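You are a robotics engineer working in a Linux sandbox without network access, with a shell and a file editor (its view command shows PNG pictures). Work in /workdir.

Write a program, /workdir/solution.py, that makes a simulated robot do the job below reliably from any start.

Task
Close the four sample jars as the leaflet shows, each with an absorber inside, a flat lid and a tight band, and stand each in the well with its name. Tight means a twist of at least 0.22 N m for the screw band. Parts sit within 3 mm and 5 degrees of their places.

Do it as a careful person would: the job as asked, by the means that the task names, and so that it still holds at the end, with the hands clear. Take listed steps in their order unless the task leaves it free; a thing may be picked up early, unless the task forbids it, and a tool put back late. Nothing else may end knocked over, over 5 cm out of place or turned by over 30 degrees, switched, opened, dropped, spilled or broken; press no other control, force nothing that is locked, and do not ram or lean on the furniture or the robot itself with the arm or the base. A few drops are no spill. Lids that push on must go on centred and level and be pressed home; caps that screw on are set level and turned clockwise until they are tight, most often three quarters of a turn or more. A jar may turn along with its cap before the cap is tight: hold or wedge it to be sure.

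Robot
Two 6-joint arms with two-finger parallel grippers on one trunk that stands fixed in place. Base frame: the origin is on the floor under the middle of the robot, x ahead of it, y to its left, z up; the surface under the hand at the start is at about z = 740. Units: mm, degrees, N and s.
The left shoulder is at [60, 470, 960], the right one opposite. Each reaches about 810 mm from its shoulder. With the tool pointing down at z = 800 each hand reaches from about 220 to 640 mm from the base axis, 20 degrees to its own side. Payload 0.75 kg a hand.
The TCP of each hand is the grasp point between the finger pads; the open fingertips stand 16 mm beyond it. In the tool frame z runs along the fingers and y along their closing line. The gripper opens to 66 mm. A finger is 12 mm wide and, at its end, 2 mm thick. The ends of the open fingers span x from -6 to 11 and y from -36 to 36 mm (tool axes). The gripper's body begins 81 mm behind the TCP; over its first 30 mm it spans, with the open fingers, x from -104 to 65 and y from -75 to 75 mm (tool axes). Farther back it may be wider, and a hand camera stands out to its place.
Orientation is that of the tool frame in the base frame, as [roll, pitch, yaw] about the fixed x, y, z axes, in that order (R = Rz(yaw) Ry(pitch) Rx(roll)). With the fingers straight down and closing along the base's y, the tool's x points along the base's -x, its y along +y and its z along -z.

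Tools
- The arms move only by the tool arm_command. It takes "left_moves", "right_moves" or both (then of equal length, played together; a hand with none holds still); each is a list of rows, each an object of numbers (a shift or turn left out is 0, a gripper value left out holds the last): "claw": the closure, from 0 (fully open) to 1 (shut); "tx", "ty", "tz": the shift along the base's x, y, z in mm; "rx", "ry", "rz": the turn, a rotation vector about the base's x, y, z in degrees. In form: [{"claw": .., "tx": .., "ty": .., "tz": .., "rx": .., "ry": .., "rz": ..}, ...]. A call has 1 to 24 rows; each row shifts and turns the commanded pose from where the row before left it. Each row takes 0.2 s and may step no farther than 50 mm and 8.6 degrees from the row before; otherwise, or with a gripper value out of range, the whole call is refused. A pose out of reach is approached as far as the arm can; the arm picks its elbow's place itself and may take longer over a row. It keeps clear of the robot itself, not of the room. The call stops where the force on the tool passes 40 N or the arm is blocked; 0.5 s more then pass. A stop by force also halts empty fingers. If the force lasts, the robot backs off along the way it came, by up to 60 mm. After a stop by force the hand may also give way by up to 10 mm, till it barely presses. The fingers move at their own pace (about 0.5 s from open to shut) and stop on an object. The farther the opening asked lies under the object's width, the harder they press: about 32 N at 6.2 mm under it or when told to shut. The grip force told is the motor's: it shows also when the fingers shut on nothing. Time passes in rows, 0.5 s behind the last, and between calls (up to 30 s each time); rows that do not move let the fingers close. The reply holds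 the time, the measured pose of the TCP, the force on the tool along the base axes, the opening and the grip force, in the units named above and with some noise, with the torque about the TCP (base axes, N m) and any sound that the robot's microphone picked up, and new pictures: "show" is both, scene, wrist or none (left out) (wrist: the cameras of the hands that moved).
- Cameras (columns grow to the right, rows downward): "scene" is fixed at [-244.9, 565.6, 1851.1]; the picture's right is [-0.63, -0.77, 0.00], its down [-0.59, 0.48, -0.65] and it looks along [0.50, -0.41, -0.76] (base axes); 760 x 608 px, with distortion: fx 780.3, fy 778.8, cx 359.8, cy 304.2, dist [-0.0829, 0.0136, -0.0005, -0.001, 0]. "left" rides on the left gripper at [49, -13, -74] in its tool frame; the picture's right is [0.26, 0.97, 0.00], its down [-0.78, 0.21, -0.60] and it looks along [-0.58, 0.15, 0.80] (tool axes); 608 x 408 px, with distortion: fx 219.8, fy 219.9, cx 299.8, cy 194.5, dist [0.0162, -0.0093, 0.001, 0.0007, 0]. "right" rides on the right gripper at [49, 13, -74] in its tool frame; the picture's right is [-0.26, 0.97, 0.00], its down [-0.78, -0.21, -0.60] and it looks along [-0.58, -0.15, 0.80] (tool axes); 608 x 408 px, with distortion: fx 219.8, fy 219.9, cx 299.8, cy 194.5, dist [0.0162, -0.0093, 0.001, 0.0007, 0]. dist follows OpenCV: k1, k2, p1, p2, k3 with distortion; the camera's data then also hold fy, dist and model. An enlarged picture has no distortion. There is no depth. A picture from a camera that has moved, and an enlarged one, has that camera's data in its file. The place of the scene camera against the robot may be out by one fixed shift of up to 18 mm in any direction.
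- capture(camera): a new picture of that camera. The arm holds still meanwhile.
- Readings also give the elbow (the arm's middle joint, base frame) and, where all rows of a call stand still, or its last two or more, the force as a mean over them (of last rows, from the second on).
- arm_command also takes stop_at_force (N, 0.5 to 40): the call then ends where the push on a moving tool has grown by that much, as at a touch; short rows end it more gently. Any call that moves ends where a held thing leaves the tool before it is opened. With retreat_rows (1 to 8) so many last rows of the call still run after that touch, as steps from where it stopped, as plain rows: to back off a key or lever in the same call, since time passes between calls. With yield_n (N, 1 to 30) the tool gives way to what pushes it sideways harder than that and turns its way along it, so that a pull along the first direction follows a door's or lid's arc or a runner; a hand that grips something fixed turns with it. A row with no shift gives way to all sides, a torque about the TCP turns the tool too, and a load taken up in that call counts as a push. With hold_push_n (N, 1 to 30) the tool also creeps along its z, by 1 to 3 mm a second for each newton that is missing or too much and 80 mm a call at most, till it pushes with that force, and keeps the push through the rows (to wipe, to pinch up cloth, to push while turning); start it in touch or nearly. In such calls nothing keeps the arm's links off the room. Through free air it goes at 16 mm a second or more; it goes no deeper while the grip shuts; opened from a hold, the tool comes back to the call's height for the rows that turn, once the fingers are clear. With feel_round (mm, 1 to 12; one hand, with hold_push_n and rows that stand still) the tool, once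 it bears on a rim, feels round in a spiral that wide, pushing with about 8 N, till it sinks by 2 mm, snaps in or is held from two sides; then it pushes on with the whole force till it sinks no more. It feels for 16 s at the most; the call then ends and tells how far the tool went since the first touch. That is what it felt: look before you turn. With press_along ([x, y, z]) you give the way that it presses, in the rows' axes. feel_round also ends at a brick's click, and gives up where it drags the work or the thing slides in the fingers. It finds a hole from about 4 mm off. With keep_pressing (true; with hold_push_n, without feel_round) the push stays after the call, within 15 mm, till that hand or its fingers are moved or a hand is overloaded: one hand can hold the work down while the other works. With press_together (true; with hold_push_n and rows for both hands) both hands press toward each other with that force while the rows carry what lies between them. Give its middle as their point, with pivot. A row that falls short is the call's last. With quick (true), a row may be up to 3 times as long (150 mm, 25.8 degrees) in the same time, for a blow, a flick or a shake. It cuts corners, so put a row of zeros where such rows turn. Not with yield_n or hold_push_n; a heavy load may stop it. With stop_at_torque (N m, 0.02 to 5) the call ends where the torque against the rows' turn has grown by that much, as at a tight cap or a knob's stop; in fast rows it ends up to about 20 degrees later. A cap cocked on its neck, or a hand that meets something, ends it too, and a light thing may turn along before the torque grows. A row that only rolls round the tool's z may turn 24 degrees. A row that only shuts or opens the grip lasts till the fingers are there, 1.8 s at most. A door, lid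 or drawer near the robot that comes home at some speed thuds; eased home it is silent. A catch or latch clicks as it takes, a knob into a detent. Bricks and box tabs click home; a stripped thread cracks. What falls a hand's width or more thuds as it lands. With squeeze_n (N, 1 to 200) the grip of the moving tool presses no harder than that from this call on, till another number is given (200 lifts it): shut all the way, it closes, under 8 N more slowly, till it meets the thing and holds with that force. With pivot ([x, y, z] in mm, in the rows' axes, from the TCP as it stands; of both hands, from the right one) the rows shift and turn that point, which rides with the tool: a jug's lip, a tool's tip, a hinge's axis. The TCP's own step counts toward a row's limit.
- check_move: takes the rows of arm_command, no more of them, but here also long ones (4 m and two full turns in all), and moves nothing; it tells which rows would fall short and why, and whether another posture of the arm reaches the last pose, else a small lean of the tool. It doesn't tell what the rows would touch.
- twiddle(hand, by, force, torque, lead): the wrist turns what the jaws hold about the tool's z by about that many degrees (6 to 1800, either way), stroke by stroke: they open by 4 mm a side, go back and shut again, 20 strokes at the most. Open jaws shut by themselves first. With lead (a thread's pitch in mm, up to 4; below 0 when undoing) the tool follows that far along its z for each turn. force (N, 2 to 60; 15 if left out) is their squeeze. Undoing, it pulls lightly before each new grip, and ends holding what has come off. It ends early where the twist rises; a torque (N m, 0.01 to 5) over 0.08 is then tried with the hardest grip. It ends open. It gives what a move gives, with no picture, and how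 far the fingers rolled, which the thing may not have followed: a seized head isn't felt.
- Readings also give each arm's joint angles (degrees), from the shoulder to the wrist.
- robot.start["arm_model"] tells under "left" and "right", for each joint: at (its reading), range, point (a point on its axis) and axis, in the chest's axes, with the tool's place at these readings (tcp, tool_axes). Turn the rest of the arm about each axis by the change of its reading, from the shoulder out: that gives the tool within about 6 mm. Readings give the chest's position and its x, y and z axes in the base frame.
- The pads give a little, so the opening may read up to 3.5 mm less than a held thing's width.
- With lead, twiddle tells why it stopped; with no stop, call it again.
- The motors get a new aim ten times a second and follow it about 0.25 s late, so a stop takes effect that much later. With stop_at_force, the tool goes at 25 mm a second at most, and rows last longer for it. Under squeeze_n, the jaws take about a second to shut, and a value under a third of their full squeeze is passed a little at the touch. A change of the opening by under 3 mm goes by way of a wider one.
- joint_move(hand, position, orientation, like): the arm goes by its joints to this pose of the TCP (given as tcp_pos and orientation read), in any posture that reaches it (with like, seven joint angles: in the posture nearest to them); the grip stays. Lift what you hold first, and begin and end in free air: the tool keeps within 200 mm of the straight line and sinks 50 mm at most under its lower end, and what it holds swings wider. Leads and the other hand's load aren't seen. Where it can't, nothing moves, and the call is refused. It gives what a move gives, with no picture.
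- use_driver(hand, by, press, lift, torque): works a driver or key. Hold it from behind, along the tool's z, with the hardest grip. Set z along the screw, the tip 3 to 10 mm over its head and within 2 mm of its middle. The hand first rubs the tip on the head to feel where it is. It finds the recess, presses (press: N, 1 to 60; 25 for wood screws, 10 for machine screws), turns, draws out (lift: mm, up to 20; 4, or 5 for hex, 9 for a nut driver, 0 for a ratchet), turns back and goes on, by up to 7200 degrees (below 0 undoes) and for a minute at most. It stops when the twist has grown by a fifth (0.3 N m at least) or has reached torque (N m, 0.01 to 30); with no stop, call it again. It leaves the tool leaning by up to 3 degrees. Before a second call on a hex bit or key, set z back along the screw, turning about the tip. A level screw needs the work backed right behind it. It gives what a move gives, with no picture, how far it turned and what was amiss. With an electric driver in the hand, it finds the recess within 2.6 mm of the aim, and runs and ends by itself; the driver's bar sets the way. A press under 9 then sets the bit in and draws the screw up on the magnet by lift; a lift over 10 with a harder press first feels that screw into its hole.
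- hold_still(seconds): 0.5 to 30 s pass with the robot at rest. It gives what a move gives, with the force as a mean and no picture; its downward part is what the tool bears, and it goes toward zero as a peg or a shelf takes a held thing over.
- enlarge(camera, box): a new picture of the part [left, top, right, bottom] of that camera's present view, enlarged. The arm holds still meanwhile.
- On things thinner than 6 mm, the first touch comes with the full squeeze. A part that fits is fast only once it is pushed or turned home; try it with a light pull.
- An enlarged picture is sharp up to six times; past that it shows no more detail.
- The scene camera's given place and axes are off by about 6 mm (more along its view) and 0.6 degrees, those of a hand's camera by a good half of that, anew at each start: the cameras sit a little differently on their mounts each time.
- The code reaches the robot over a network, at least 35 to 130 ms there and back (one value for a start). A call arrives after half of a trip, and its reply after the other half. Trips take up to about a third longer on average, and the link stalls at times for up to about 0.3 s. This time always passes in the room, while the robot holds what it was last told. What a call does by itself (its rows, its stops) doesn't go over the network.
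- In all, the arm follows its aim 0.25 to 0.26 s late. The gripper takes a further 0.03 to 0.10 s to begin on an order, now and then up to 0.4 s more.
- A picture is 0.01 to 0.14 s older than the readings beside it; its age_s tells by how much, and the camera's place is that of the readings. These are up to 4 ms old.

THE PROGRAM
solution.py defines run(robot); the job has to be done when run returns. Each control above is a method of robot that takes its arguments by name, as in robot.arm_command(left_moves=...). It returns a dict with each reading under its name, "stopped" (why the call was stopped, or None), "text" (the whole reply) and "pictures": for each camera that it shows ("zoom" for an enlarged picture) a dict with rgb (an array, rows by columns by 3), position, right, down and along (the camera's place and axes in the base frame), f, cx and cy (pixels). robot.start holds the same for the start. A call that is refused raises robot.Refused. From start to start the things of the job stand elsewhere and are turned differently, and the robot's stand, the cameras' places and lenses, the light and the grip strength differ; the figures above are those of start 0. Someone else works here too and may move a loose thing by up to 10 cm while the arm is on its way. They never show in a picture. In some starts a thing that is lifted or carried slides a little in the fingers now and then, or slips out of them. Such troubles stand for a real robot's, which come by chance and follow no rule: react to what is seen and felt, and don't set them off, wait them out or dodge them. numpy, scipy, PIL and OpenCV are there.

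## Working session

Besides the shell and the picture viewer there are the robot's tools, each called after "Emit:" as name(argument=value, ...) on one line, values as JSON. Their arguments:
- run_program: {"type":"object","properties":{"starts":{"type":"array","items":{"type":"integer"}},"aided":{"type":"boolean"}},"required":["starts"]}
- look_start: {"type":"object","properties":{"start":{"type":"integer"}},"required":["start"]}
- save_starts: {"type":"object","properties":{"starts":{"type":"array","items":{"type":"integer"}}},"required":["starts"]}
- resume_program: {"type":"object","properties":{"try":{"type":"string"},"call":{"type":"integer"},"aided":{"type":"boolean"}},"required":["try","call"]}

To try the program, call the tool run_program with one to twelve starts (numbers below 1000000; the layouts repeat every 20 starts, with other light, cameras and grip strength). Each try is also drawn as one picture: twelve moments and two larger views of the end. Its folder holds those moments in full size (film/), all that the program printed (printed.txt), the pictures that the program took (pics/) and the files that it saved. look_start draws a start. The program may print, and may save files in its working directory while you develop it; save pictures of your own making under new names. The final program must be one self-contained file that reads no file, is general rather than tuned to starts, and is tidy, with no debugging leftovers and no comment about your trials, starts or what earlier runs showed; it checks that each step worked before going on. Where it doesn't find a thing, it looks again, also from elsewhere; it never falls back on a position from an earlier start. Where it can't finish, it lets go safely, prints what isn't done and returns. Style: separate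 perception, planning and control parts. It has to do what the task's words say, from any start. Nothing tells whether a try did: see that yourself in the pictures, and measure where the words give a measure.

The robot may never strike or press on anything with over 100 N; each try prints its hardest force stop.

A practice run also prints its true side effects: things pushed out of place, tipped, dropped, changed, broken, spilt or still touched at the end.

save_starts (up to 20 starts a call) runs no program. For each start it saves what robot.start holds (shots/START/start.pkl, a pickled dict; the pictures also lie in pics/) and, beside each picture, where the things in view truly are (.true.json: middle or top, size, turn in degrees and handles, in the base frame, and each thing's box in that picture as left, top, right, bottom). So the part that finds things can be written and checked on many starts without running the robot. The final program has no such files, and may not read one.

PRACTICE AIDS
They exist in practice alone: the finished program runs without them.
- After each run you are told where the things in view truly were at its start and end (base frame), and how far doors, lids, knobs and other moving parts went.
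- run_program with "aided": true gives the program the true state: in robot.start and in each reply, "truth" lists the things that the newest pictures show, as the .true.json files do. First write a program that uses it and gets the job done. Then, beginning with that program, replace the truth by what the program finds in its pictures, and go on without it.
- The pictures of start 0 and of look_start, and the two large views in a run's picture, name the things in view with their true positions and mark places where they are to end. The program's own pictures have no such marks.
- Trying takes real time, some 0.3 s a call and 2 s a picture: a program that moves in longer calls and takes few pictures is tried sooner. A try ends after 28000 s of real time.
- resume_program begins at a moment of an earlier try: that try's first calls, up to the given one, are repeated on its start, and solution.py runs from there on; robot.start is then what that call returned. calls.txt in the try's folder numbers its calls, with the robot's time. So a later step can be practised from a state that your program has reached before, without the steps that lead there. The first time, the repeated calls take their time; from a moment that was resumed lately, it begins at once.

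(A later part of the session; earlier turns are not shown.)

```bash
cd /workdir; cat src/f_scout.py src/b_things.py
```

```text
# ============================================================================= job

HAND_FOR = {"jar": "left", "sachet": "left", "lid": "right", "band": "right"}
SURVEY = {"left": [(310, 90), (600, 110), (600, 410), (440, 410), (290, 410)],
          "right": [(290, -290), (440, -110), (600, -290), (440, -340)]}


def need(option, trouble):
    """The choice of a (cost, choice) pair, if there is a usable one."""
    if not np.isfinite(option[0]):
        raise Setback(trouble)
    return option[1]


class Scout:
    """Knows where things are, and takes the hands' cameras to look."""

    def __init__(self, robot):
        self.arms = {hand: Arm(robot, hand, Body(robot.start, hand)) for hand in HANDS}
        self.bodies = {hand: arm.body for hand, arm in self.arms.items()}
        self.table, self.holder, self.home = Table(), None, None
        self.loose, self.stacks = [], {name: {} for name in WELLS}
        self.active = None

    def relief(self, leave_out=(), holder=True):
        """The heights of all, bar the things that stand at these points."""
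        things = self.loose + [thing for stack in self.stacks.values() for thing in stack.values()]
        things = [thing for thing in things if all(thing.apart(point) > 10 for point in leave_out)]
        return Relief(self.table, self.holder if holder else None, things)

    def use(self, hand):
        """That arm, with the other one out of its way."""
        if self.active not in (None, hand):
            self.rest(self.active)
        self.active = hand
        return self.arms[hand]

    def rest(self, hand):
        arm = self.arms[hand]
        arm.travel(pose(arm.chain.shoulder * [0, 1, 0] + [330, 0, 1000], tool_axes(0)), self.relief())

    def look(self, arm, target, half=None, distance=180.0, lean=0.0, turn=0.0):
        relief, heading = self.relief(), bearing(arm.body, target) + turn
        arm.travel(need(plan_view(arm.body, relief, target, distance, lean, heading), "no place to look from"), relief)
        return arm.look(target, half)

    def calibrate(self):
        calibration = Calibration(self.bodies)
        for hand, arm in self.arms.items():
            self.rest(hand)
            for turn in range(0, 100, 25):
                view = arm.look(apply(arm.pose, [0, 0, TIP_Z]), 45.0)
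                view.free[:] = 1
                tips = find_fingertips(view, arm.pose, arm.width)
                if tips is not None:
                    calibration.add_fingertips(hand, view, tips)
                    break
                arm.move(arm.pose @ pose((0, 0, 10), rot_z(25)))
        calibration.solve()
        near, yaws = self.search_holder(4.0).position, range(0, 360, 6)
        for hand in HANDS:
            arm, tilt = self.use(hand), 4.0
            for T in calibration_views(arm.body, np.r_[near[:2], HOLDER_Z], 6):
                arm.travel(T, self.relief())
                view = arm.look()
                fit = find_holder(view, near, 20 * tilt, yaws, tilt) or find_holder(view, near, 130.0, tilt=4.0)
                if fit:
                    calibration.add_holder(hand, arm.q, view, fit, norm((fit.position - near)[:2]) > 10 * tilt)
                    calibration.solve()
                    self.holder, tilt = calibration.holder(), 2.0
                    near, yaws = self.holder[:3, 3], calibration.places[-1][2] + np.array([-8, 0, 8])
            if sum(sighting[0] == hand for sighting in calibration.sightings) < 4:
                raise Setback(f"the {hand} camera saw too little of the holder")
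        self.home = self.holder

    def search_holder(self, tilt):
        arm = self.use("left")
        for x, y in ((480, 70), (400, 70), (540, 0), (540, 170)):
            target = np.array([x, y, HOLDER_Z])
            fit = find_holder(self.look(arm, target, distance=340.0), target, 140.0, tilt=tilt)
            if fit:
                return fit
        raise Setback("the holder is not to be seen")

    def refit_holder(self, view, radius):
        """Bring the holder's place up to date from a picture that should show it within radius."""
        for stack in self.stacks.values():
            for thing in stack.values():
                view.hide(thing.hull(), 1.5)
        fits = [fit_outline(view, HOLDER_OUTLINE, self.holder, reach, [8, 8, 2, 0.4, 0.4, 4]) for reach in (3.0, 7.0, radius)]
        fit = max(fits, key=lambda fit: fit.count)
        if fit.support < 0.7:
            fit = find_holder(view, self.holder[:3, 3], radius, azimuth(self.holder[:3, 0]) + np.arange(-24, 25, 6))
        if fit and fit.count > 60:
            self.set_holder(pose(np.r_[fit.position[:2], HOLDER_Z], rot_z(azimuth(fit.pose[:3, 0]))))
            return fit

    def set_holder(self, holder):
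        for stack in self.stacks.values():
            stack.update({kind: thing.at(holder @ inv(self.holder) @ thing.pose) for kind, thing in stack.items()})
        self.holder = holder

    def look_at_holder(self, arm):
        for turn, radius in ((0, 20.0), (40, 60.0), (-40, 120.0)):
            view = self.look(arm, self.holder[:3, 3], distance=200 + radius, turn=turn)
            if self.refit_holder(view, radius):
                return view
        raise Setback("the holder is not where it was")

    def note(self, thing, sure):
        """Enter a loose thing in the list, in place of an earlier or worse sighting of it."""
        same = [old for old in self.loose if old.kind == thing.kind and old.name == thing.name
                and (thing.name or old.apart(thing.position) < 25)]
        if sure or all(old.quality < thing.quality or old.apart(thing.position) > 35 for old in same):
            self.loose = [old for old in self.loose if old not in same] + [thing]

    def may_be(self, thing):
        """Whether a loose thing can be what and where it seems to be."""
        jars = [jar for jar in self.loose if jar.kind == "jar" and thing.kind != "jar"]
        others = jars + [old for old in self.loose if thing.kind == "sachet" and old.kind != "sachet"]
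        others += [stack["jar"] for stack in self.stacks.values() if stack]
        cell = self.table.cells(thing.position)
        return (self.table.heights[cell] < BOARD_Z + 15 and all(old.apart(thing.position) > 40 for old in others)
                and not self.table.hull(holder_corners(self.holder))[cell]
                and not (thing.kind == "jar" and self.stacks[thing.name])
                and (thing.kind != "sachet" or self.table.boards[cell]))

    def take_in(self, view, radius=300.0):
        """Note all loose things that a wide picture shows."""
        x, y = view.camera[:2, 3] + (40, 0)
        found = spot_jars(view, np.array([x, y, 781.0]), radius)
        found += find_lids(view, np.array([x, y, 768.3]), radius, STANDING["lid"][:1])
        found += find_bands(view, np.array([x, y, 762.0]), radius)
        found += [mark.at(shifted(mark.pose, 8 * UP)) for mark in spot_sachets(view, np.array([x, y, 760.0]), radius)]
        for thing in found:
            if self.may_be(thing):
                self.note(thing, False)

    def survey(self, hands=HANDS, shift=(0, 0)):
        views = []
        for hand in hands:
            arm = self.use(hand)
            for point in SURVEY[hand]:
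                target, side = np.r_[np.add(point, shift), 750.0], np.sign(arm.chain.shoulder[1])
                views.append(self.look(arm, target, distance=340.0, turn=-15 * side - bearing(arm.body, target)))
        if not self.table.boards.any():
            for view in views:
                self.table.add(view)
            self.table.read(self.holder)
        for view in views:
            self.take_in(view)

    def known(self, kind, name=None):
        return [thing for thing in self.loose if thing.kind == kind and thing.name == name]

    def inspect(self, arm, thing):
        """A close look at a loose thing. If it is not there, the neighbourhood is looked over instead."""
        lean = {"jar": 0, "lid": 0, "band": 15, "sachet": 20}[thing.kind]
        facing = wrap(azimuth(-thing.pose[:3, 0]) - bearing(arm.body, thing.position)) if thing.kind == "sachet" else 0
        for turn in (0, 30):
            view = self.look(arm, thing.position, 60.0, lean=lean, turn=facing + turn)
            seen = find_near(view, thing.kind, thing.position, 30.0, thing.name)
            if seen:
                break
        self.loose = [old for old in self.loose if old is not thing]
        if seen:
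            self.note(seen, True)
        else:
            self.take_in(self.look(arm, thing.position, distance=320.0))
            self.loose = [old for old in self.loose if old.kind != thing.kind or old.apart(thing.position) > 20]
        return seen


# A jar's origin is the middle of its filling's top; a lid's or band's the middle of its top face;
# a sachet's lies behind the middle of its stripe, with x out of the printed face. z is up through the thing.
# For each kind: its radius, and how far it reaches below and above its origin.
EXTENT = {"jar": (28.0, 34.3, 23.7), "lid": (26.2, 4.6, 0.0), "band": (29.5, 14.0, 0.0), "sachet": (15.0, 22.0, 6.0)}
STRIPE_Z = 768.0
SEATED = {"jar": 784.3, "lid": 809.0, "band": 816.0}  # in a well and on its jar; the band before it is turned
# The heights at which things stand on the table or a board; their height and tilt on a board's edge.
STANDING = {"jar": (774.3, 789.3), "band": (753.7, 768.7), "lid": (768.3, 759.6, 744.6), "sachet": (STRIPE_Z,)}
LEANING = {"jar": (782.0, 25.0), "band": (763.0, 21.0)}
JAR_PROFILE = [(25.2, 23.7), (28.0, 8.7), (28.0, -12.0), (28.0, -33.3)]  # radius and height
BAND_PROFILE = [(28.75, 0.0), (29.3, -13.5)]
FILLING_RADIUS, MOUTH_RADIUS, BAND_HOLE = 24.7, 22.0, 21.6
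FILLING_TINT = {"tomato": (0.82, 0.35), "spinach": (-0.34, 0.63), "pumpkin": (0.36, 0.9), "beet": (0.72, -0.46)}
BAND_TINT, WOOD_TINT, WHITE_TINT = (0.12, 0.37), (0.22, 0.35), (0.02, 0.05)


class Thing:
    """A jar, lid, band or sachet where it was seen. Only jars have a name."""

    def __init__(self, kind, T, name=None, quality=0.0):
        self.kind, self.pose, self.name, self.quality = kind, T, name, quality
        self.position, self.axis = T[:3, 3], T[:3, 2]
        self.radius, self.below, self.above = EXTENT[kind]
        self.tilt = angle_between(self.axis, UP)
        self.top = self.position[2] + self.above + self.radius * np.sin(np.radians(self.tilt))

    def at(self, T):
        return Thing(self.kind, T, self.name, self.quality)

    def apart(self, point):
        return norm(self.position[:2] - point[:2])

    def hull(self):
        """Points round its foot and its top."""
        return apply(self.pose, [[x * self.radius, y * self.radius, z] for z in (-self.below, self.above)
                                 for x, y in circle_outline((0, 0, 0), 1.0, ANY, 12)[:, :2]])


def ray_radius(outline, eye, z):
    """How far from the axis the lines of sight to an outline's points pass the height z."""
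    points = outline[:, :3]
    return np.linalg.norm((points + (eye - points) * (z - points[:, 2:]) / (eye[2] - points[:, 2:]))[:, :2], axis=1)


def silhouette(profile, eye):
    """The parts of a stack of circles that form its outer contour as seen from eye."""
    parts = []
    for radius, z in profile:
        circle = circle_outline((0, 0, z), radius, ANY, 90)
        parts.append(circle[np.all([ray_radius(circle, eye, h) > r + 0.15 for r, h in profile if h != z], 0)])
    return parts


def thing_outline(thing, view):
    eye = apply(inv(thing.pose), view.camera[:3, 3])
    if thing.kind == "lid":
        return circle_outline((0, 0, 0), 26.15, ANY, 90)
    if thing.kind == "band":
        return np.vstack([circle_outline((0, 0, 0), r, ANY, 90) for r in (BAND_HOLE, BAND_PROFILE[0][0])]
                         + silhouette(BAND_PROFILE, eye)[1:])
    red, blue = np.subtract(FILLING_TINT[thing.name], (0.12, 0.2)) * [1, -1]
    filling = circle_outline((0, 0, 0), FILLING_RADIUS, unit((red + blue) / 3 - np.array([red, 0, blue])), 120)
    clear = (ray_radius(filling, eye, 23.7) < MOUTH_RADIUS) & (ray_radius(filling, eye, 13.0) < MOUTH_RADIUS + 0.5)
    return np.vstack(silhouette(JAR_PROFILE, eye) + [filling[clear]])


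def fit_thing(view, guess, reach, shift, tilt):
    """A round thing moved from guess onto the picture; it may be shift mm and tilt degrees off."""
    thing, spread = guess, np.r_[np.broadcast_to(shift, 3), tilt, tilt, 0.01]
    for reach in (reach, max(1.0, reach / 3)):
        fit = fit_outline(view, thing_outline(thing, view), thing.pose, reach, spread, guess.pose)
        thing = thing.at(fit.pose)
    thing.quality = fit.count / max(fit.seen.sum(), 0.6 * len(fit.seen))
    return thing


def guess_at(view, spot, z, axis):
    """A thing at height z, with this axis, that would be spotted where spot is."""
    eye = view.camera[:3, 3]
    point = eye + (spot.position - eye) * (z - eye[2]) / (spot.position[2] - eye[2])
    if spot.kind == "jar":  # the neck hides the near side of the filling
        sight = unit(eye - point)
        point = point + 9.0 * (sight / max(sight @ axis, 0.6) - axis)
    return spot.at(pose(point, rot_between(UP, axis)))


def fit_lying(view, spot, heights):
    """Fit a spotted thing: level at one of these heights, or else leaning on a board's edge."""
    best = best_of(fit_thing(view, guess_at(view, spot, z, UP), 3.0, (8, 8, 2), 0.3) for z in heights)
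    if best.quality > 0.85 or spot.kind not in LEANING:
        return best
    z, tilt = LEANING[spot.kind]
    guesses = [guess_at(view, spot, z, rot(rot_z(turn) @ [tilt, 0, 0])[:, 2]) for turn in range(0, 360, 30)]
    leaning = best_of(fit_thing(view, guess, 3.5, (8, 8, 4), 5.0) for guess in guesses)
    return leaning if leaning.tilt > 12 and leaning.quality > best.quality + 0.03 else best


def best_of(things):
    return max(things, key=lambda thing: thing.quality, default=None)


def like(colours, tint, within):
    """Where log colours have about this tint and are not black."""
    return (np.linalg.norm(chroma(colours) - tint, axis=-1) < within) & (colours.max(-1) > np.log(45))


def is_white(colours):
    return (colours[..., 0] - colours[..., 2] < 0.3) & like(colours, WHITE_TINT, 0.3) & (colours.min(-1) > np.log(80))


def ring_kernel(inner, outer, cell):
    steps = np.arange(-int(outer / cell) - 1, int(outer / cell) + 2) * cell
    spots = steps[None] + 1j * steps[:, None]
    ring = (np.abs(spots) >= inner) & (np.abs(spots) <= outer)
    return (ring / ring.sum()).astype(np.float32), np.angle(spots)


def share(mask, inner, outer, cell):
    """For each cell of a map, the share of a ring round it that lies in mask."""
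    return cv2.filter2D(mask.astype(np.float32), -1, ring_kernel(inner, outer, cell)[0], borderType=cv2.BORDER_CONSTANT)


def roundness(colours, seen, radius, cell):
    """For each cell of a map, how much of a circle round it runs along an edge."""
    channels = np.dstack([colours.mean(2), 2 * chroma(colours)])
    field = ((cv2.Sobel(channels, -1, 1, 0) + 1j * cv2.Sobel(channels, -1, 0, 1)) ** 2).sum(2)
    field *= cv2.erode(seen.astype(np.uint8), np.ones((3, 3))) / (np.abs(field) + (0.15 * cell) ** 2)
    ring, angle = ring_kernel(radius - 1.2, radius + 1.2, cell)
    return sum(cv2.filter2D(part.astype(np.float32), -1, ring * wave(2 * angle), borderType=cv2.BORDER_CONSTANT)
               for part, wave in ((field.real, np.cos), (field.imag, np.sin)))


def peaks(score, points, least, most):
    """The points of a map where score peaks above least, best first."""
    found, score = [], score.copy()
    while len(found) < most and score.max() > least:
        found.append(points.reshape(-1, 3)[score.argmax()])
        score[np.linalg.norm(points - found[-1], axis=2) < 30] = 0
    return found


def map_around(view, centre, radius):
    """A level map for things within radius of centre: cell, points, colours, seen, and where to look."""
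    cell = 1.5 if radius > 100 else 1.0
    points, colours, seen = view.ground(centre, radius + 32, cell)
    return cell, points, colours, seen, np.linalg.norm(points - centre, axis=2) < radius


def spot_jars(view, centre, radius):
    """Rough places of the jars near centre, from the colour of their fillings."""
    cell, points, colours, seen, near = map_around(view, centre, radius)
    found = []
    for name, tint in FILLING_TINT.items():
        mask = (like(colours, tint, 0.27) & seen).astype(np.uint8)
        mask = cv2.morphologyEx(mask, cv2.MORPH_OPEN, (ring_kernel(0, 9, cell)[0] > 0).astype(np.uint8))
        score = share(mask, 0, 25, cell) * near * mask
        if score.max() > 0.3:
            patches = cv2.connectedComponents(mask)[1]
            found.append(Thing("jar", pose(points[patches == patches.flat[score.argmax()]].mean(0)), name, score.max()))
    return found


def find_jars(view, centre, radius, heights=STANDING["jar"]):
    found = [fit_lying(view, spot, heights) for spot in spot_jars(view, centre, radius)]
    return [jar for jar in found if jar.quality > 0.65]


def tinted(view, thing, radius, tint, within):
    """Whether the top of a thing, at this radius, has about this tint."""
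    pixels = view.project(apply(thing.pose, circle_outline((0, 0, 0), radius, ANY, 24)[:, :3]))
    pixels = pixels[view.shows(pixels)]
    return len(pixels) > 0 and like(view.sample(view.log, pixels[None]), tint, within).mean() > 0.6


def find_lids(view, centre, radius, heights=STANDING["lid"]):
    cell, points, colours, seen, near = map_around(view, centre, radius)
    score = roundness(colours, seen, 26.0, cell) * share(like(colours, WHITE_TINT, 0.2), 0, 20, cell) * near
    found = [fit_lying(view, Thing("lid", pose(point)), heights) for point in peaks(score, points, 0.25, 6)]
    return [lid for lid in found if lid.quality > 0.7 and tinted(view, lid, 22.5, WHITE_TINT, 0.2)]


def find_bands(view, centre, radius, heights=STANDING["band"]):
    cell, points, colours, seen, near = map_around(view, centre, radius)
    score = roundness(colours, seen, 21.6, cell) + roundness(colours, seen, 28.75, cell)
    score *= share(like(colours, BAND_TINT, 0.2), 23, 27, cell) * near / 2
    found = [fit_lying(view, Thing("band", pose(point)), heights) for point in peaks(score, points, 0.16, 6)]
    return [band for band in found if band.quality > 0.62 and tinted(view, band, 25.2, BAND_TINT, 0.22)]


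def blobs(mask, points):
    """Each patch of a map's mask as its middle, its long direction, its length and its width."""
    count, labels, stats, _ = cv2.connectedComponentsWithStats(mask.astype(np.uint8))
    for label in range(1, count):
        if stats[label, cv2.CC_STAT_AREA] >= 10:
            patch = points[labels == label]
            spread, axes = np.linalg.eigh(np.cov(patch[:, :2].T))
            yield patch.mean(0), np.r_[axes[:, 1], 0], *np.sqrt(12 * np.abs(spread[::-1]))


def sachet_at(middle, along, behind=0.0):
    """An upright sachet, so many mm behind a line; its printed face is to the robot."""
    facing = cross(UP, along) * np.sign(along[1])
    return Thing("sachet", pose(middle - behind * facing, rot_z(azimuth(facing))), quality=0.8)


def spot_sachets(view, centre, radius):
    """Rough places of the sachets near centre, from the dark marks that they make on their board."""
    cell, points, colours, seen, near = map_around(view, centre, radius)
    light = colours.mean(2)
    dark = cv2.morphologyEx(light, cv2.MORPH_BLACKHAT, np.ones((int(15 / cell),) * 2)) > 0.3
    dark &= (share(is_white(colours) & seen, 20, 26, cell) > 0.6) & seen & near
    return [sachet_at(middle, along) for middle, along, length, width in blobs(dark, points)
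            if 20 < length < 42 and width < 18]


def find_sachets(view, centre, radius, heights=STANDING["sachet"]):
    """Upright sachets near centre, by the red stripe on their white face."""
    points, colours, seen = view.ground(np.r_[centre[:2], heights[0]], radius + 14, 0.4)
    red = cv2.morphologyEx(((chroma(colours)[..., 0] > 0.4) & seen).astype(np.uint8), cv2.MORPH_OPEN, np.ones((2, 2)))
    return [sachet_at(middle, along, 3.0) for middle, along, length, width in blobs(red, points)
            if 18 < length < 27 and width < 7]


FINDERS = {"jar": find_jars, "sachet": find_sachets, "lid": find_lids, "band": find_bands}


def find_near(view, kind, point, radius, name=None, heights=None):
    """The thing of this kind and name that is nearest to point, within radius, or None."""
    heights = heights or STANDING[kind]
    found = FINDERS[kind](view, np.r_[point[:2], np.mean(heights[:2])], radius, heights)
    found = [thing for thing in found if thing.name == name and thing.apart(point) < radius]
    return min(found, key=lambda thing: thing.apart(point), default=None)


def refit(view, thing, shift, tilt):
    """A thing fitted anew where it is expected, or None if it is not there."""
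    if thing.kind == "sachet":
        return find_near(view, "sachet", thing.position, 10.0)
    seen = fit_thing(view, thing, 1.5, shift, tilt)
    if seen.quality < 0.85:
        guesses = [thing.at(shifted(thing.pose, rot_z(turn) @ [3.0, 0, 0])) for turn in range(0, 360, 60)]
        seen = best_of([seen] + [fit_thing(view, guess, 2.5, shift, tilt) for guess in guesses])
    return seen if seen.quality > 0.6 else None


def find_held(view, tool, held):
    """A held round thing in the tool frame, or None. It may have slid, or swung about the closing line."""
    seen = refit(view, held.at(tool @ held.pose), 3.0, 3.0)
    if seen is None or seen.quality < 0.8:
        pads = pose([PAD_X, 0, 12])
        guesses = [held.at(shifted(tool @ pads @ pose(R=rot([0, swing, 0])) @ inv(pads) @ held.pose, -slide * UP))
                   for slide in (0, 4, 8, 12) for swing in (-24, -12, 0, 12, 24)]
        seen = best_of([seen] * bool(seen) + [fit_thing(view, guess, 3.0, 3.0, 5.0) for guess in guesses])
    return seen.at(inv(tool) @ seen.pose) if seen.quality > 0.6 else None


def covered_filling(view, jar):
    """The area of a jar's filling, in mm2, that something not of its colour hides."""
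    points, colours, seen = view.ground(jar.position + 4 * UP, 22.0, 0.5)
    middle = seen & (np.linalg.norm(points[..., :2] - jar.position[:2], axis=2) < 19.0)
    return 0.25 * (middle & ~like(colours, FILLING_TINT[jar.name], 0.33)).sum()
```

```bash
cd /workdir; cat src/d_planning.py; cat tmp/lib.py tmp/sheet.py
```

```text
# ======================================================================== planning

GAZE = (300.0, 100.0)  # the middle of what a hand's camera sees clear of the fingers
OPEN = 66.0
TRANSIT_Z = 838.0  # above everything that stands on the table, bar the leaflet

# How each kind is held: the opening before, the squeeze, the height on the thing that meets which
# depth of the tool, the openings that show a good hold, and the leans against its axis to choose from.
Grip = namedtuple("Grip", "opening squeeze height depth widths leans")
GRIPS = {"jar": Grip(OPEN, 200, 2.7, 9.0, (51.0, 58.5), range(-32, 33, 8)),
         "sachet": Grip(40.0, 10, 1.0, 11.0, (20.0, 29.0), range(20, 36, 5)),
         "lid": Grip(OPEN, 15, -1.0, 12.5, (47.0, 54.0), range(-8, 41, 6)),
         "band": Grip(OPEN, 25, -4.0, 12.0, (55.0, 60.5), range(-8, 41, 6))}
# A sachet is let go on a slant, so that it falls flat; this is its pose about the point that is aimed.
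SLANT = pose(R=rot([0, 35, 0])) @ pose([0, 0, 8])


def hand_points(opening):
    """Points on the outside of the fingers and of the gripper's body, in the tool frame."""
    sections = [(16, -4, 10.5, 2.5), (8, -5.5, 12, 6), (-5, -9.5, 14, 11), (-20, -14, 17, 18), (-40, -20, 23, 45)]
    fingers = [[x, side * (opening / 2 + y), z] for z, front, back, thickness in sections
               for x in np.linspace(front, back, 3) for y in np.linspace(0, thickness, 3) for side in (-1, 1)]
    return np.array(fingers + [[x, y, -81] for x in np.linspace(-104, 65, 7) for y in np.linspace(-75, 75, 7)])


OPEN_HAND = hand_points(OPEN)


def well(holder, name):
    return apply(holder, [*WELLS[name], 0])


def holder_corners(holder, margin=0.0):
    return apply(holder, [[x * (HOLDER_SIZE[0] / 2 + margin), y * (HOLDER_SIZE[1] / 2 + margin), 0]
                          for x in (-1, 1) for y in (-1, 1)])


class Relief:
    """The height of whatever stands on each spot of the table."""

    def __init__(self, table, holder, things):
        self.table, self.heights = table, table.heights.copy()
        solids = [(thing.hull(), thing.top) for thing in things]
        for corners, top in solids + ([] if holder is None else [(holder_corners(holder), HOLDER_Z)]):
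            under = table.hull(corners)
            self.heights[under] = np.maximum(self.heights[under], top)
        self.close, self.wide = (cv2.dilate(self.heights, table.disc(margin)) for margin in (2.1, 8.1))

    def room(self, points, heights=None):
        """How far the lowest of these points is above what lies under or beside it."""
        return (points[:, 2] - (self.wide if heights is None else heights)[self.table.cells(points)]).min()

    def crowding(self, points):
        """A cost for coming near things; infinite for running into them."""
        room = self.room(points, self.close)
        return np.inf if room < -2 else max(0, 2 - room) + min(max(0, -self.room(points)), 10) / 6


def strain(body, T):
    """How awkward the arm's posture is at T; infinite where it should not go."""
    if body.chain.span(T) > 596:
        return np.inf
    q = body.joints(T)
    room = np.minimum(q - body.chain.limits[:, 0], body.chain.limits[:, 1] - q)
    if q[4] < 14 or room.min() < 6 or abs(q[3]) > 100:
        return np.inf
    return (max(0, 55 - q[2]) / 15) ** 2 + (max(0, 40 - q[4]) / 20) ** 2 + (q[3] / 90) ** 2 + (q[5] / 150) ** 2


def cheapest(options):
    """The first of least cost among (cost, choice) pairs."""
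    return min(options, key=lambda option: option[0], default=(np.inf, None))


def bearing(body, point):
    return azimuth(point - body.chain.shoulder)


def drawn_in(body, T, span=592.0):
    """T, moved toward the shoulder if its wrist would be farther from it than span."""
    wrist = apply(T, body.chain.wrist_in_tool) - body.chain.shoulder
    excess = norm(wrist[:2]) - math.sqrt(max(span ** 2 - wrist[2] ** 2, 300.0 ** 2))
    return shifted(T, -max(excess, 0) * np.r_[unit(wrist[:2]), 0])


def plan_route(body, relief, start, goal, solid):
    """Poses over start and goal, and any between, that take the tool's solid points clear of all."""
    def raised(T, floor):
        lift = floor - apply(T, solid)[:, 2].min()
        return drawn_in(body, shifted(T, lift * UP)) if lift > 0 else T

    def shortfall(route):
        joints = [body.joints(T) for T in route]
        points = np.vstack([apply(body.tool(a + f * (b - a)), solid) for a, b in zip(joints, joints[1:])
                            for f in np.linspace(0.1, 0.9, 7)])
        return max(0, TRANSIT_Z - 6 - points[:, 2].min(), 8 - relief.room(points))

    options = []
    for floor in TRANSIT_Z + np.array([0, 20, 45]):
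        first, last = raised(start, floor), raised(goal, floor)
        hub = raised(drawn_in(body, body.tool((body.joints(first) + body.joints(last)) / 2), 460.0), floor + 20)
        for route in ([first, last], [first, hub, last]):
            options.append((shortfall(route), route))
            if options[-1][0] == 0:
                return route
    return cheapest(options)[1]


def gazing(body, target, R, distance, pixel=GAZE):
    """The tool pose with axes R whose camera sees target at that pixel and distance."""
    ray = unit(np.r_[(pixel - body.lens.centre) / body.lens.focal, 1])
    return pose(target - R @ apply(body.mount, ray * distance), R)


def plan_view(body, relief, target, distance, lean, heading):
    """A tool pose for a clear look at target, as near this lean and heading as the arm likes."""
    options = []
    for turn in range(-90, 91, 30):
        for more in range(-24, 41, 8):
            T = gazing(body, target, tool_axes(heading + turn, lean + more), distance)
            sight = target + np.outer([45, 60, 75, 90], unit(apply(T, body.mount[:3, 3]) - target))
            if relief.room(apply(T, OPEN_HAND)) > 10:
                options.append(((more / 10) ** 2 + (turn / 70) ** 2 + 4 * (relief.room(sight) < 0) + strain(body, T), T))
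    return cheapest(options)


def calibration_views(body, holder, count):
    """Views of the holder with the joints set as differently as may be."""
    found = []
    for distance in (230, 300):
        for turn in (-70, -35, 0, 35, 70):
            for lean in (-10, 10, 30, 50):
                for side in (-25, 0, 25):
                    R = rot_z(bearing(body, holder)) @ rot([side, 0, 0]) @ tool_axes(0, lean) @ rot_z(turn)
                    T = gazing(body, holder, R, distance)
                    points = apply(T, OPEN_HAND)
                    if points[:, 2].min() > 870 and points[:, 0].max() < holder[0] + 160 and strain(body, T) < 2.5:
                        found.append((body.joints(T) * [2, 1, 1, 0.7, 1, 0.5], T))
    chosen = [min(found, key=lambda f: strain(body, f[1]))]
    while len(chosen) < count:
        chosen.append(max(found, key=lambda f: min(norm(f[0] - c[0]) for c in chosen)))
    route = [chosen.pop(0)]
    while chosen:
        route.append(chosen.pop(int(np.argmin([norm(c[0] - route[-1][0]) for c in chosen]))))
    return [T for _, T in route]


def grasp_pose(thing, heading, lean):
    grip, R = GRIPS[thing.kind], thing.pose[:3, :3] @ tool_axes(heading, lean)
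    return pose(apply(thing.pose, [0, 0, grip.height]) - R @ [PAD_X, 0, grip.depth], R)


def hover_height(thing):
    """How far a grasp must be drawn back for the fingertips to be well clear of the thing."""
    return 18.0 + thing.above - GRIPS[thing.kind].height


def carried_frame(held):
    """The frame, in the tool's, that is to be level over the goal when a held thing is let go."""
    return held.pose @ inv(SLANT) if held.kind == "sachet" else held.pose


def levelled(T, held, goal):
    """The tool pose near T that has the held thing level at goal."""
    frame = carried_frame(held)
    R = rot_between((T @ frame)[:3, 2], UP) @ T[:3, :3]
    return pose(goal - R @ frame[:3, 3], R)


def plan_release(body, relief, held, goal):
    """The best tool pose in which to let a held thing go at goal."""
    hand, options = hand_points(GRIPS[held.kind].opening), []
    for spin in range(0, 360, 15):
        T = pose(goal, rot_z(spin)) @ inv(carried_frame(held))
        cost = strain(body, T) if body.chain.span(shifted(T, 25 * UP)) < 596 else np.inf
        if np.isfinite(cost):
            options.append((cost + relief.crowding(apply(T, hand)), T))
    return cheapest(options)


def plan_grasp(body, relief, thing, goal):
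    """The best grasp of a thing from which it can be let go at goal."""
    grip, hand, options = GRIPS[thing.kind], hand_points(GRIPS[thing.kind].opening), []
    back = hover_height(thing) * thing.axis
    for lean in grip.leans:
        held = thing.at(inv(grasp_pose(thing, 180, lean)) @ thing.pose)
        later = plan_release(body, relief, held, goal)[0] + (0 if thing.kind == "sachet" else (lean / 30) ** 2)
        for heading in ([180] if thing.kind == "sachet" else range(0, 360, 15)) if np.isfinite(later) else []:
            T = grasp_pose(thing, heading, lean)
            points = apply(T, hand)
            cost = relief.crowding(np.vstack([points, points + back / 2, points + back]))
            if np.isfinite(cost) and body.chain.span(shifted(T, back)) < 596:
                options.append((later + cost + strain(body, T) + (T[2, 1] / 0.3) ** 2, T))
    return cheapest(options)


def corridor(table, holder, place, margin):
    """The cells that the holder sweeps on its way to place."""
    return table.hull(np.vstack([holder_corners(holder, margin), holder_corners(place, margin)]))


def in_the_way(table, holder, place, things):
    """The things that the holder would meet, or that would be hard to grasp beside it afterwards."""
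    swept = corridor(table, holder, place, 0.0) | corridor(table, shifted(holder, 0.3 * (place - holder)[:3, 3]), place, 16.0)
    return [thing for thing in things if thing.kind != "sachet" and swept[table.cells(thing.hull())].any()]


def reach_cost(bodies, holder):
    """How hard it is for the left hand to stand upright over each well, and the right to lean over it."""
    left, right = (max(norm((well(holder, name) - bodies[hand].chain.shoulder)[:2]) for name in WELLS) for hand in HANDS)
    return np.inf if left > 582 or right > 715 else (max(0, left - 550) / 14) ** 2 + (max(0, right - 675) / 18) ** 2


def plan_working_place(bodies, table, holder, things):
    """Where the holder should stand for both hands to reach its wells."""
    options = [(reach_cost(bodies, holder), holder)]
    for x in range(340, 451, 10):
        for y in range(20, 131, 10):
            place = pose((x, y, HOLDER_Z), holder[:3, :3])
            cost = reach_cost(bodies, place) + 1 + norm((place - holder)[:2, 3]) / 100 + (max(0, 385 - x) / 20) ** 2
            if cost < cheapest(options)[0]:
                cost += 0.03 * (corridor(table, holder, place, 7.0) & table.boards).sum()
                options.append((cost + 0.4 * len(in_the_way(table, holder, place, things)), place))
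    return cheapest(options)[1]


def plan_drag(body, relief, holder, shift):
    """A grasp of the wood between two wells by which to draw the holder along."""
    hand, options = hand_points(52.0), []
    for pair in (("tomato", "spinach"), ("pumpkin", "beet"), ("tomato", "pumpkin"), ("spinach", "beet")):
        a, b = (well(holder, name) for name in pair)
        middle = (a + b) / 2 - 2 * UP
        askew = angle_between(middle - holder[:3, 3], shift)
        for heading in azimuth(a - b) + np.array([-90, 90]):
            for lean in range(0, 31, 10):
                R = tool_axes(heading, lean)
                T = pose(middle - R @ [PAD_X, 0, 9], R)
                cost = sum(strain(body, shifted(T, way)) for way in (30 * UP, shift)) / 2
                cost += sum(relief.crowding(apply(shifted(T, f * shift), hand)) for f in (0, 0.5, 1))
                options.append((cost + (askew / 60) ** 2 + (lean / 30) ** 2, T))
    return cheapest(options)


def plan_push(body, relief, holder, home):
    """Where to set both open fingertips against a side of the holder, and how to move them, to bring it nearer home."""
    way, options = (home - holder)[:3, 3] * [1, 1, 0], []
    for axis in (0, 1):
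        inward = holder[:3, axis] * np.sign(holder[:3, axis] @ way)
        along = rot_z(np.clip(angle_about(UP, inward, way), -18, 18)) @ inward
        shift = along * min(along @ way, 80.0)
        touch = holder[:3, 3] - along * (HOLDER_SIZE[axis] / 2 + 4.5) / (along @ inward) - 9 * UP
        for lean in range(0, 31, 5):
            R = tool_axes(azimuth(inward), lean)
            T = pose(touch - 10 * inward - R @ [0, 0, TIP_Z], R)
            end = shifted(T, 10 * inward + shift)
            cost = strain(body, T) + strain(body, end) + relief.crowding(apply(T, OPEN_HAND)) + ((lean - 12) / 12) ** 2
            options.append((cost + norm(way - shift) / 5, (T, end)))
    return cheapest(options)


def plan_parking(body, relief, thing, barred):
    """A free, flat spot in easy reach, as the point where the thing's origin will be."""
    table, options = relief.table, []
    highest = cv2.dilate(relief.heights, np.ones((51, 51)))
    for surface, z in ((table.wood, TABLE_Z), (table.boards, BOARD_Z)):
        flat = cv2.blur(surface.astype(np.float32), (39, 39)) > 0.97
        free = flat & (highest <= z + 0.1) & (cv2.dilate(barred.astype(np.uint8), np.ones((45, 45))) == 0)
        for x, y in table.xy[::8, ::8][free[::8, ::8]]:
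            reach = norm((x, y) - body.chain.shoulder[:2])
            if 300 < reach < 540:
                spot = np.array([x, y, z + thing.below])
                options.append((thing.apart(spot) / 200 + ((reach - 450) / 80) ** 2, spot))
    return cheapest(options)
import pickle,glob,sys,time,json
sys.path.insert(0,'/workdir/tmp')
for f in sorted(glob.glob('/workdir/src/[a-z]_*.py')): exec(compile(open(f).read(),f,'exec'))
from sheet import sheet
np.set_printoptions(precision=2,suppress=True,linewidth=200)
def load(run):
    P=pickle.load(open(glob.glob(f'/workdir/runs/{run}*/pics.pkl')[0],'rb'))
    for p in P:
        if np.ndim(p['pic']['rgb'])<3: p['pic']['rgb']=cv2.imdecode(p['pic']['rgb'],1)
        v=p['view']=View(p['pic'],p['camera'])
        if p.get('tool') is not None:
            for hull in finger_hulls(p['width']): v.hide(apply(p['tool'],hull),1.0)
    return P
def draw(v,items,scale=1,base=None):
    im=cv2.resize(v.rgb,None,fx=scale,fy=scale,interpolation=cv2.INTER_CUBIC) if base is None else base
    for pts,col in items:
        for p in (v.project(pts)+.5)*scale-.5: cv2.circle(im,(int(round(p[0])),int(round(p[1]))),1,col if not isinstance(col,int) else (255,0,255),-1)
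    return im
def drawfit(v,outline,f,scale=1,base=None):
    pts=apply(f.pose,outline[:,:3]); return draw(v,[(pts[f.good],(0,255,255)),(pts[~f.good&f.seen],(255,0,0))],scale,base)
import sys,glob
from PIL import Image, ImageDraw
def sheet(ims,cols=2,w=760,out='/workdir/tmp/a.png',labels=None):
    ims=[Image.open(i).convert('RGB') if isinstance(i,str) else (i if isinstance(i,Image.Image) else Image.fromarray(i)) for i in ims]
    ims=[i.resize((w,int(i.height*w/i.width)),Image.LANCZOS) if i.width!=w else i for i in ims]
    H=max(i.height for i in ims); rows=(len(ims)+cols-1)//cols
    W=Image.new('RGB',(w*cols,H*rows)); D=ImageDraw.Draw(W)
    for k,i in enumerate(ims):
        W.paste(i,(w*(k%cols),H*(k//cols)))
        if labels: D.text((w*(k%cols)+3,H*(k//cols)+2),str(labels[k]),fill=(255,255,0))
    W.save(out)
if __name__=='__main__':
    sheet(sys.argv[3:],int(sys.argv[1]),int(sys.argv[2]),labels=[f.split('/')[-1] for f in sys.argv[3:]])
```

```bash
cd /workdir; grep -n "=====" runs/028_start5/o.txt | head -40; ls runs/028_start5
```

```text
1:===== calibrate [] call 0 real 0 cpu 1
36:===== survey [] call 34 real 47 cpu 6
75:===== fetch_holder [] call 54 real 80 cpu 19
153:===== look_at_holder [] call 111 real 149 cpu 23
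157:===== stand_jar ['spinach'] call 113 real 150 cpu 23
207:===== stand_jar ['beet'] call 144 real 180 cpu 25
255:===== stand_jar ['tomato'] call 175 real 210 cpu 26
310:===== stand_jar ['pumpkin'] call 211 real 242 cpu 28
378:===== look_at_holder [] call 257 real 292 cpu 29
382:===== add_sachet ['spinach'] call 259 real 294 cpu 30
419:===== add_sachet ['beet'] call 283 real 322 cpu 30
454:===== add_sachet ['tomato'] call 306 real 346 cpu 31
488:===== add_sachet ['pumpkin'] call 329 real 370 cpu 32
523:===== look_at_holder [] call 352 real 394 cpu 32
528:===== add_lid ['tomato'] call 354 real 396 cpu 33
573:===== add_lid ['pumpkin'] call 383 real 425 cpu 34
620:===== add_lid ['spinach'] call 411 real 455 cpu 35
calls.txt
film
film.png
o.txt
pics
pics.pkl
printed.txt
solution.py
```

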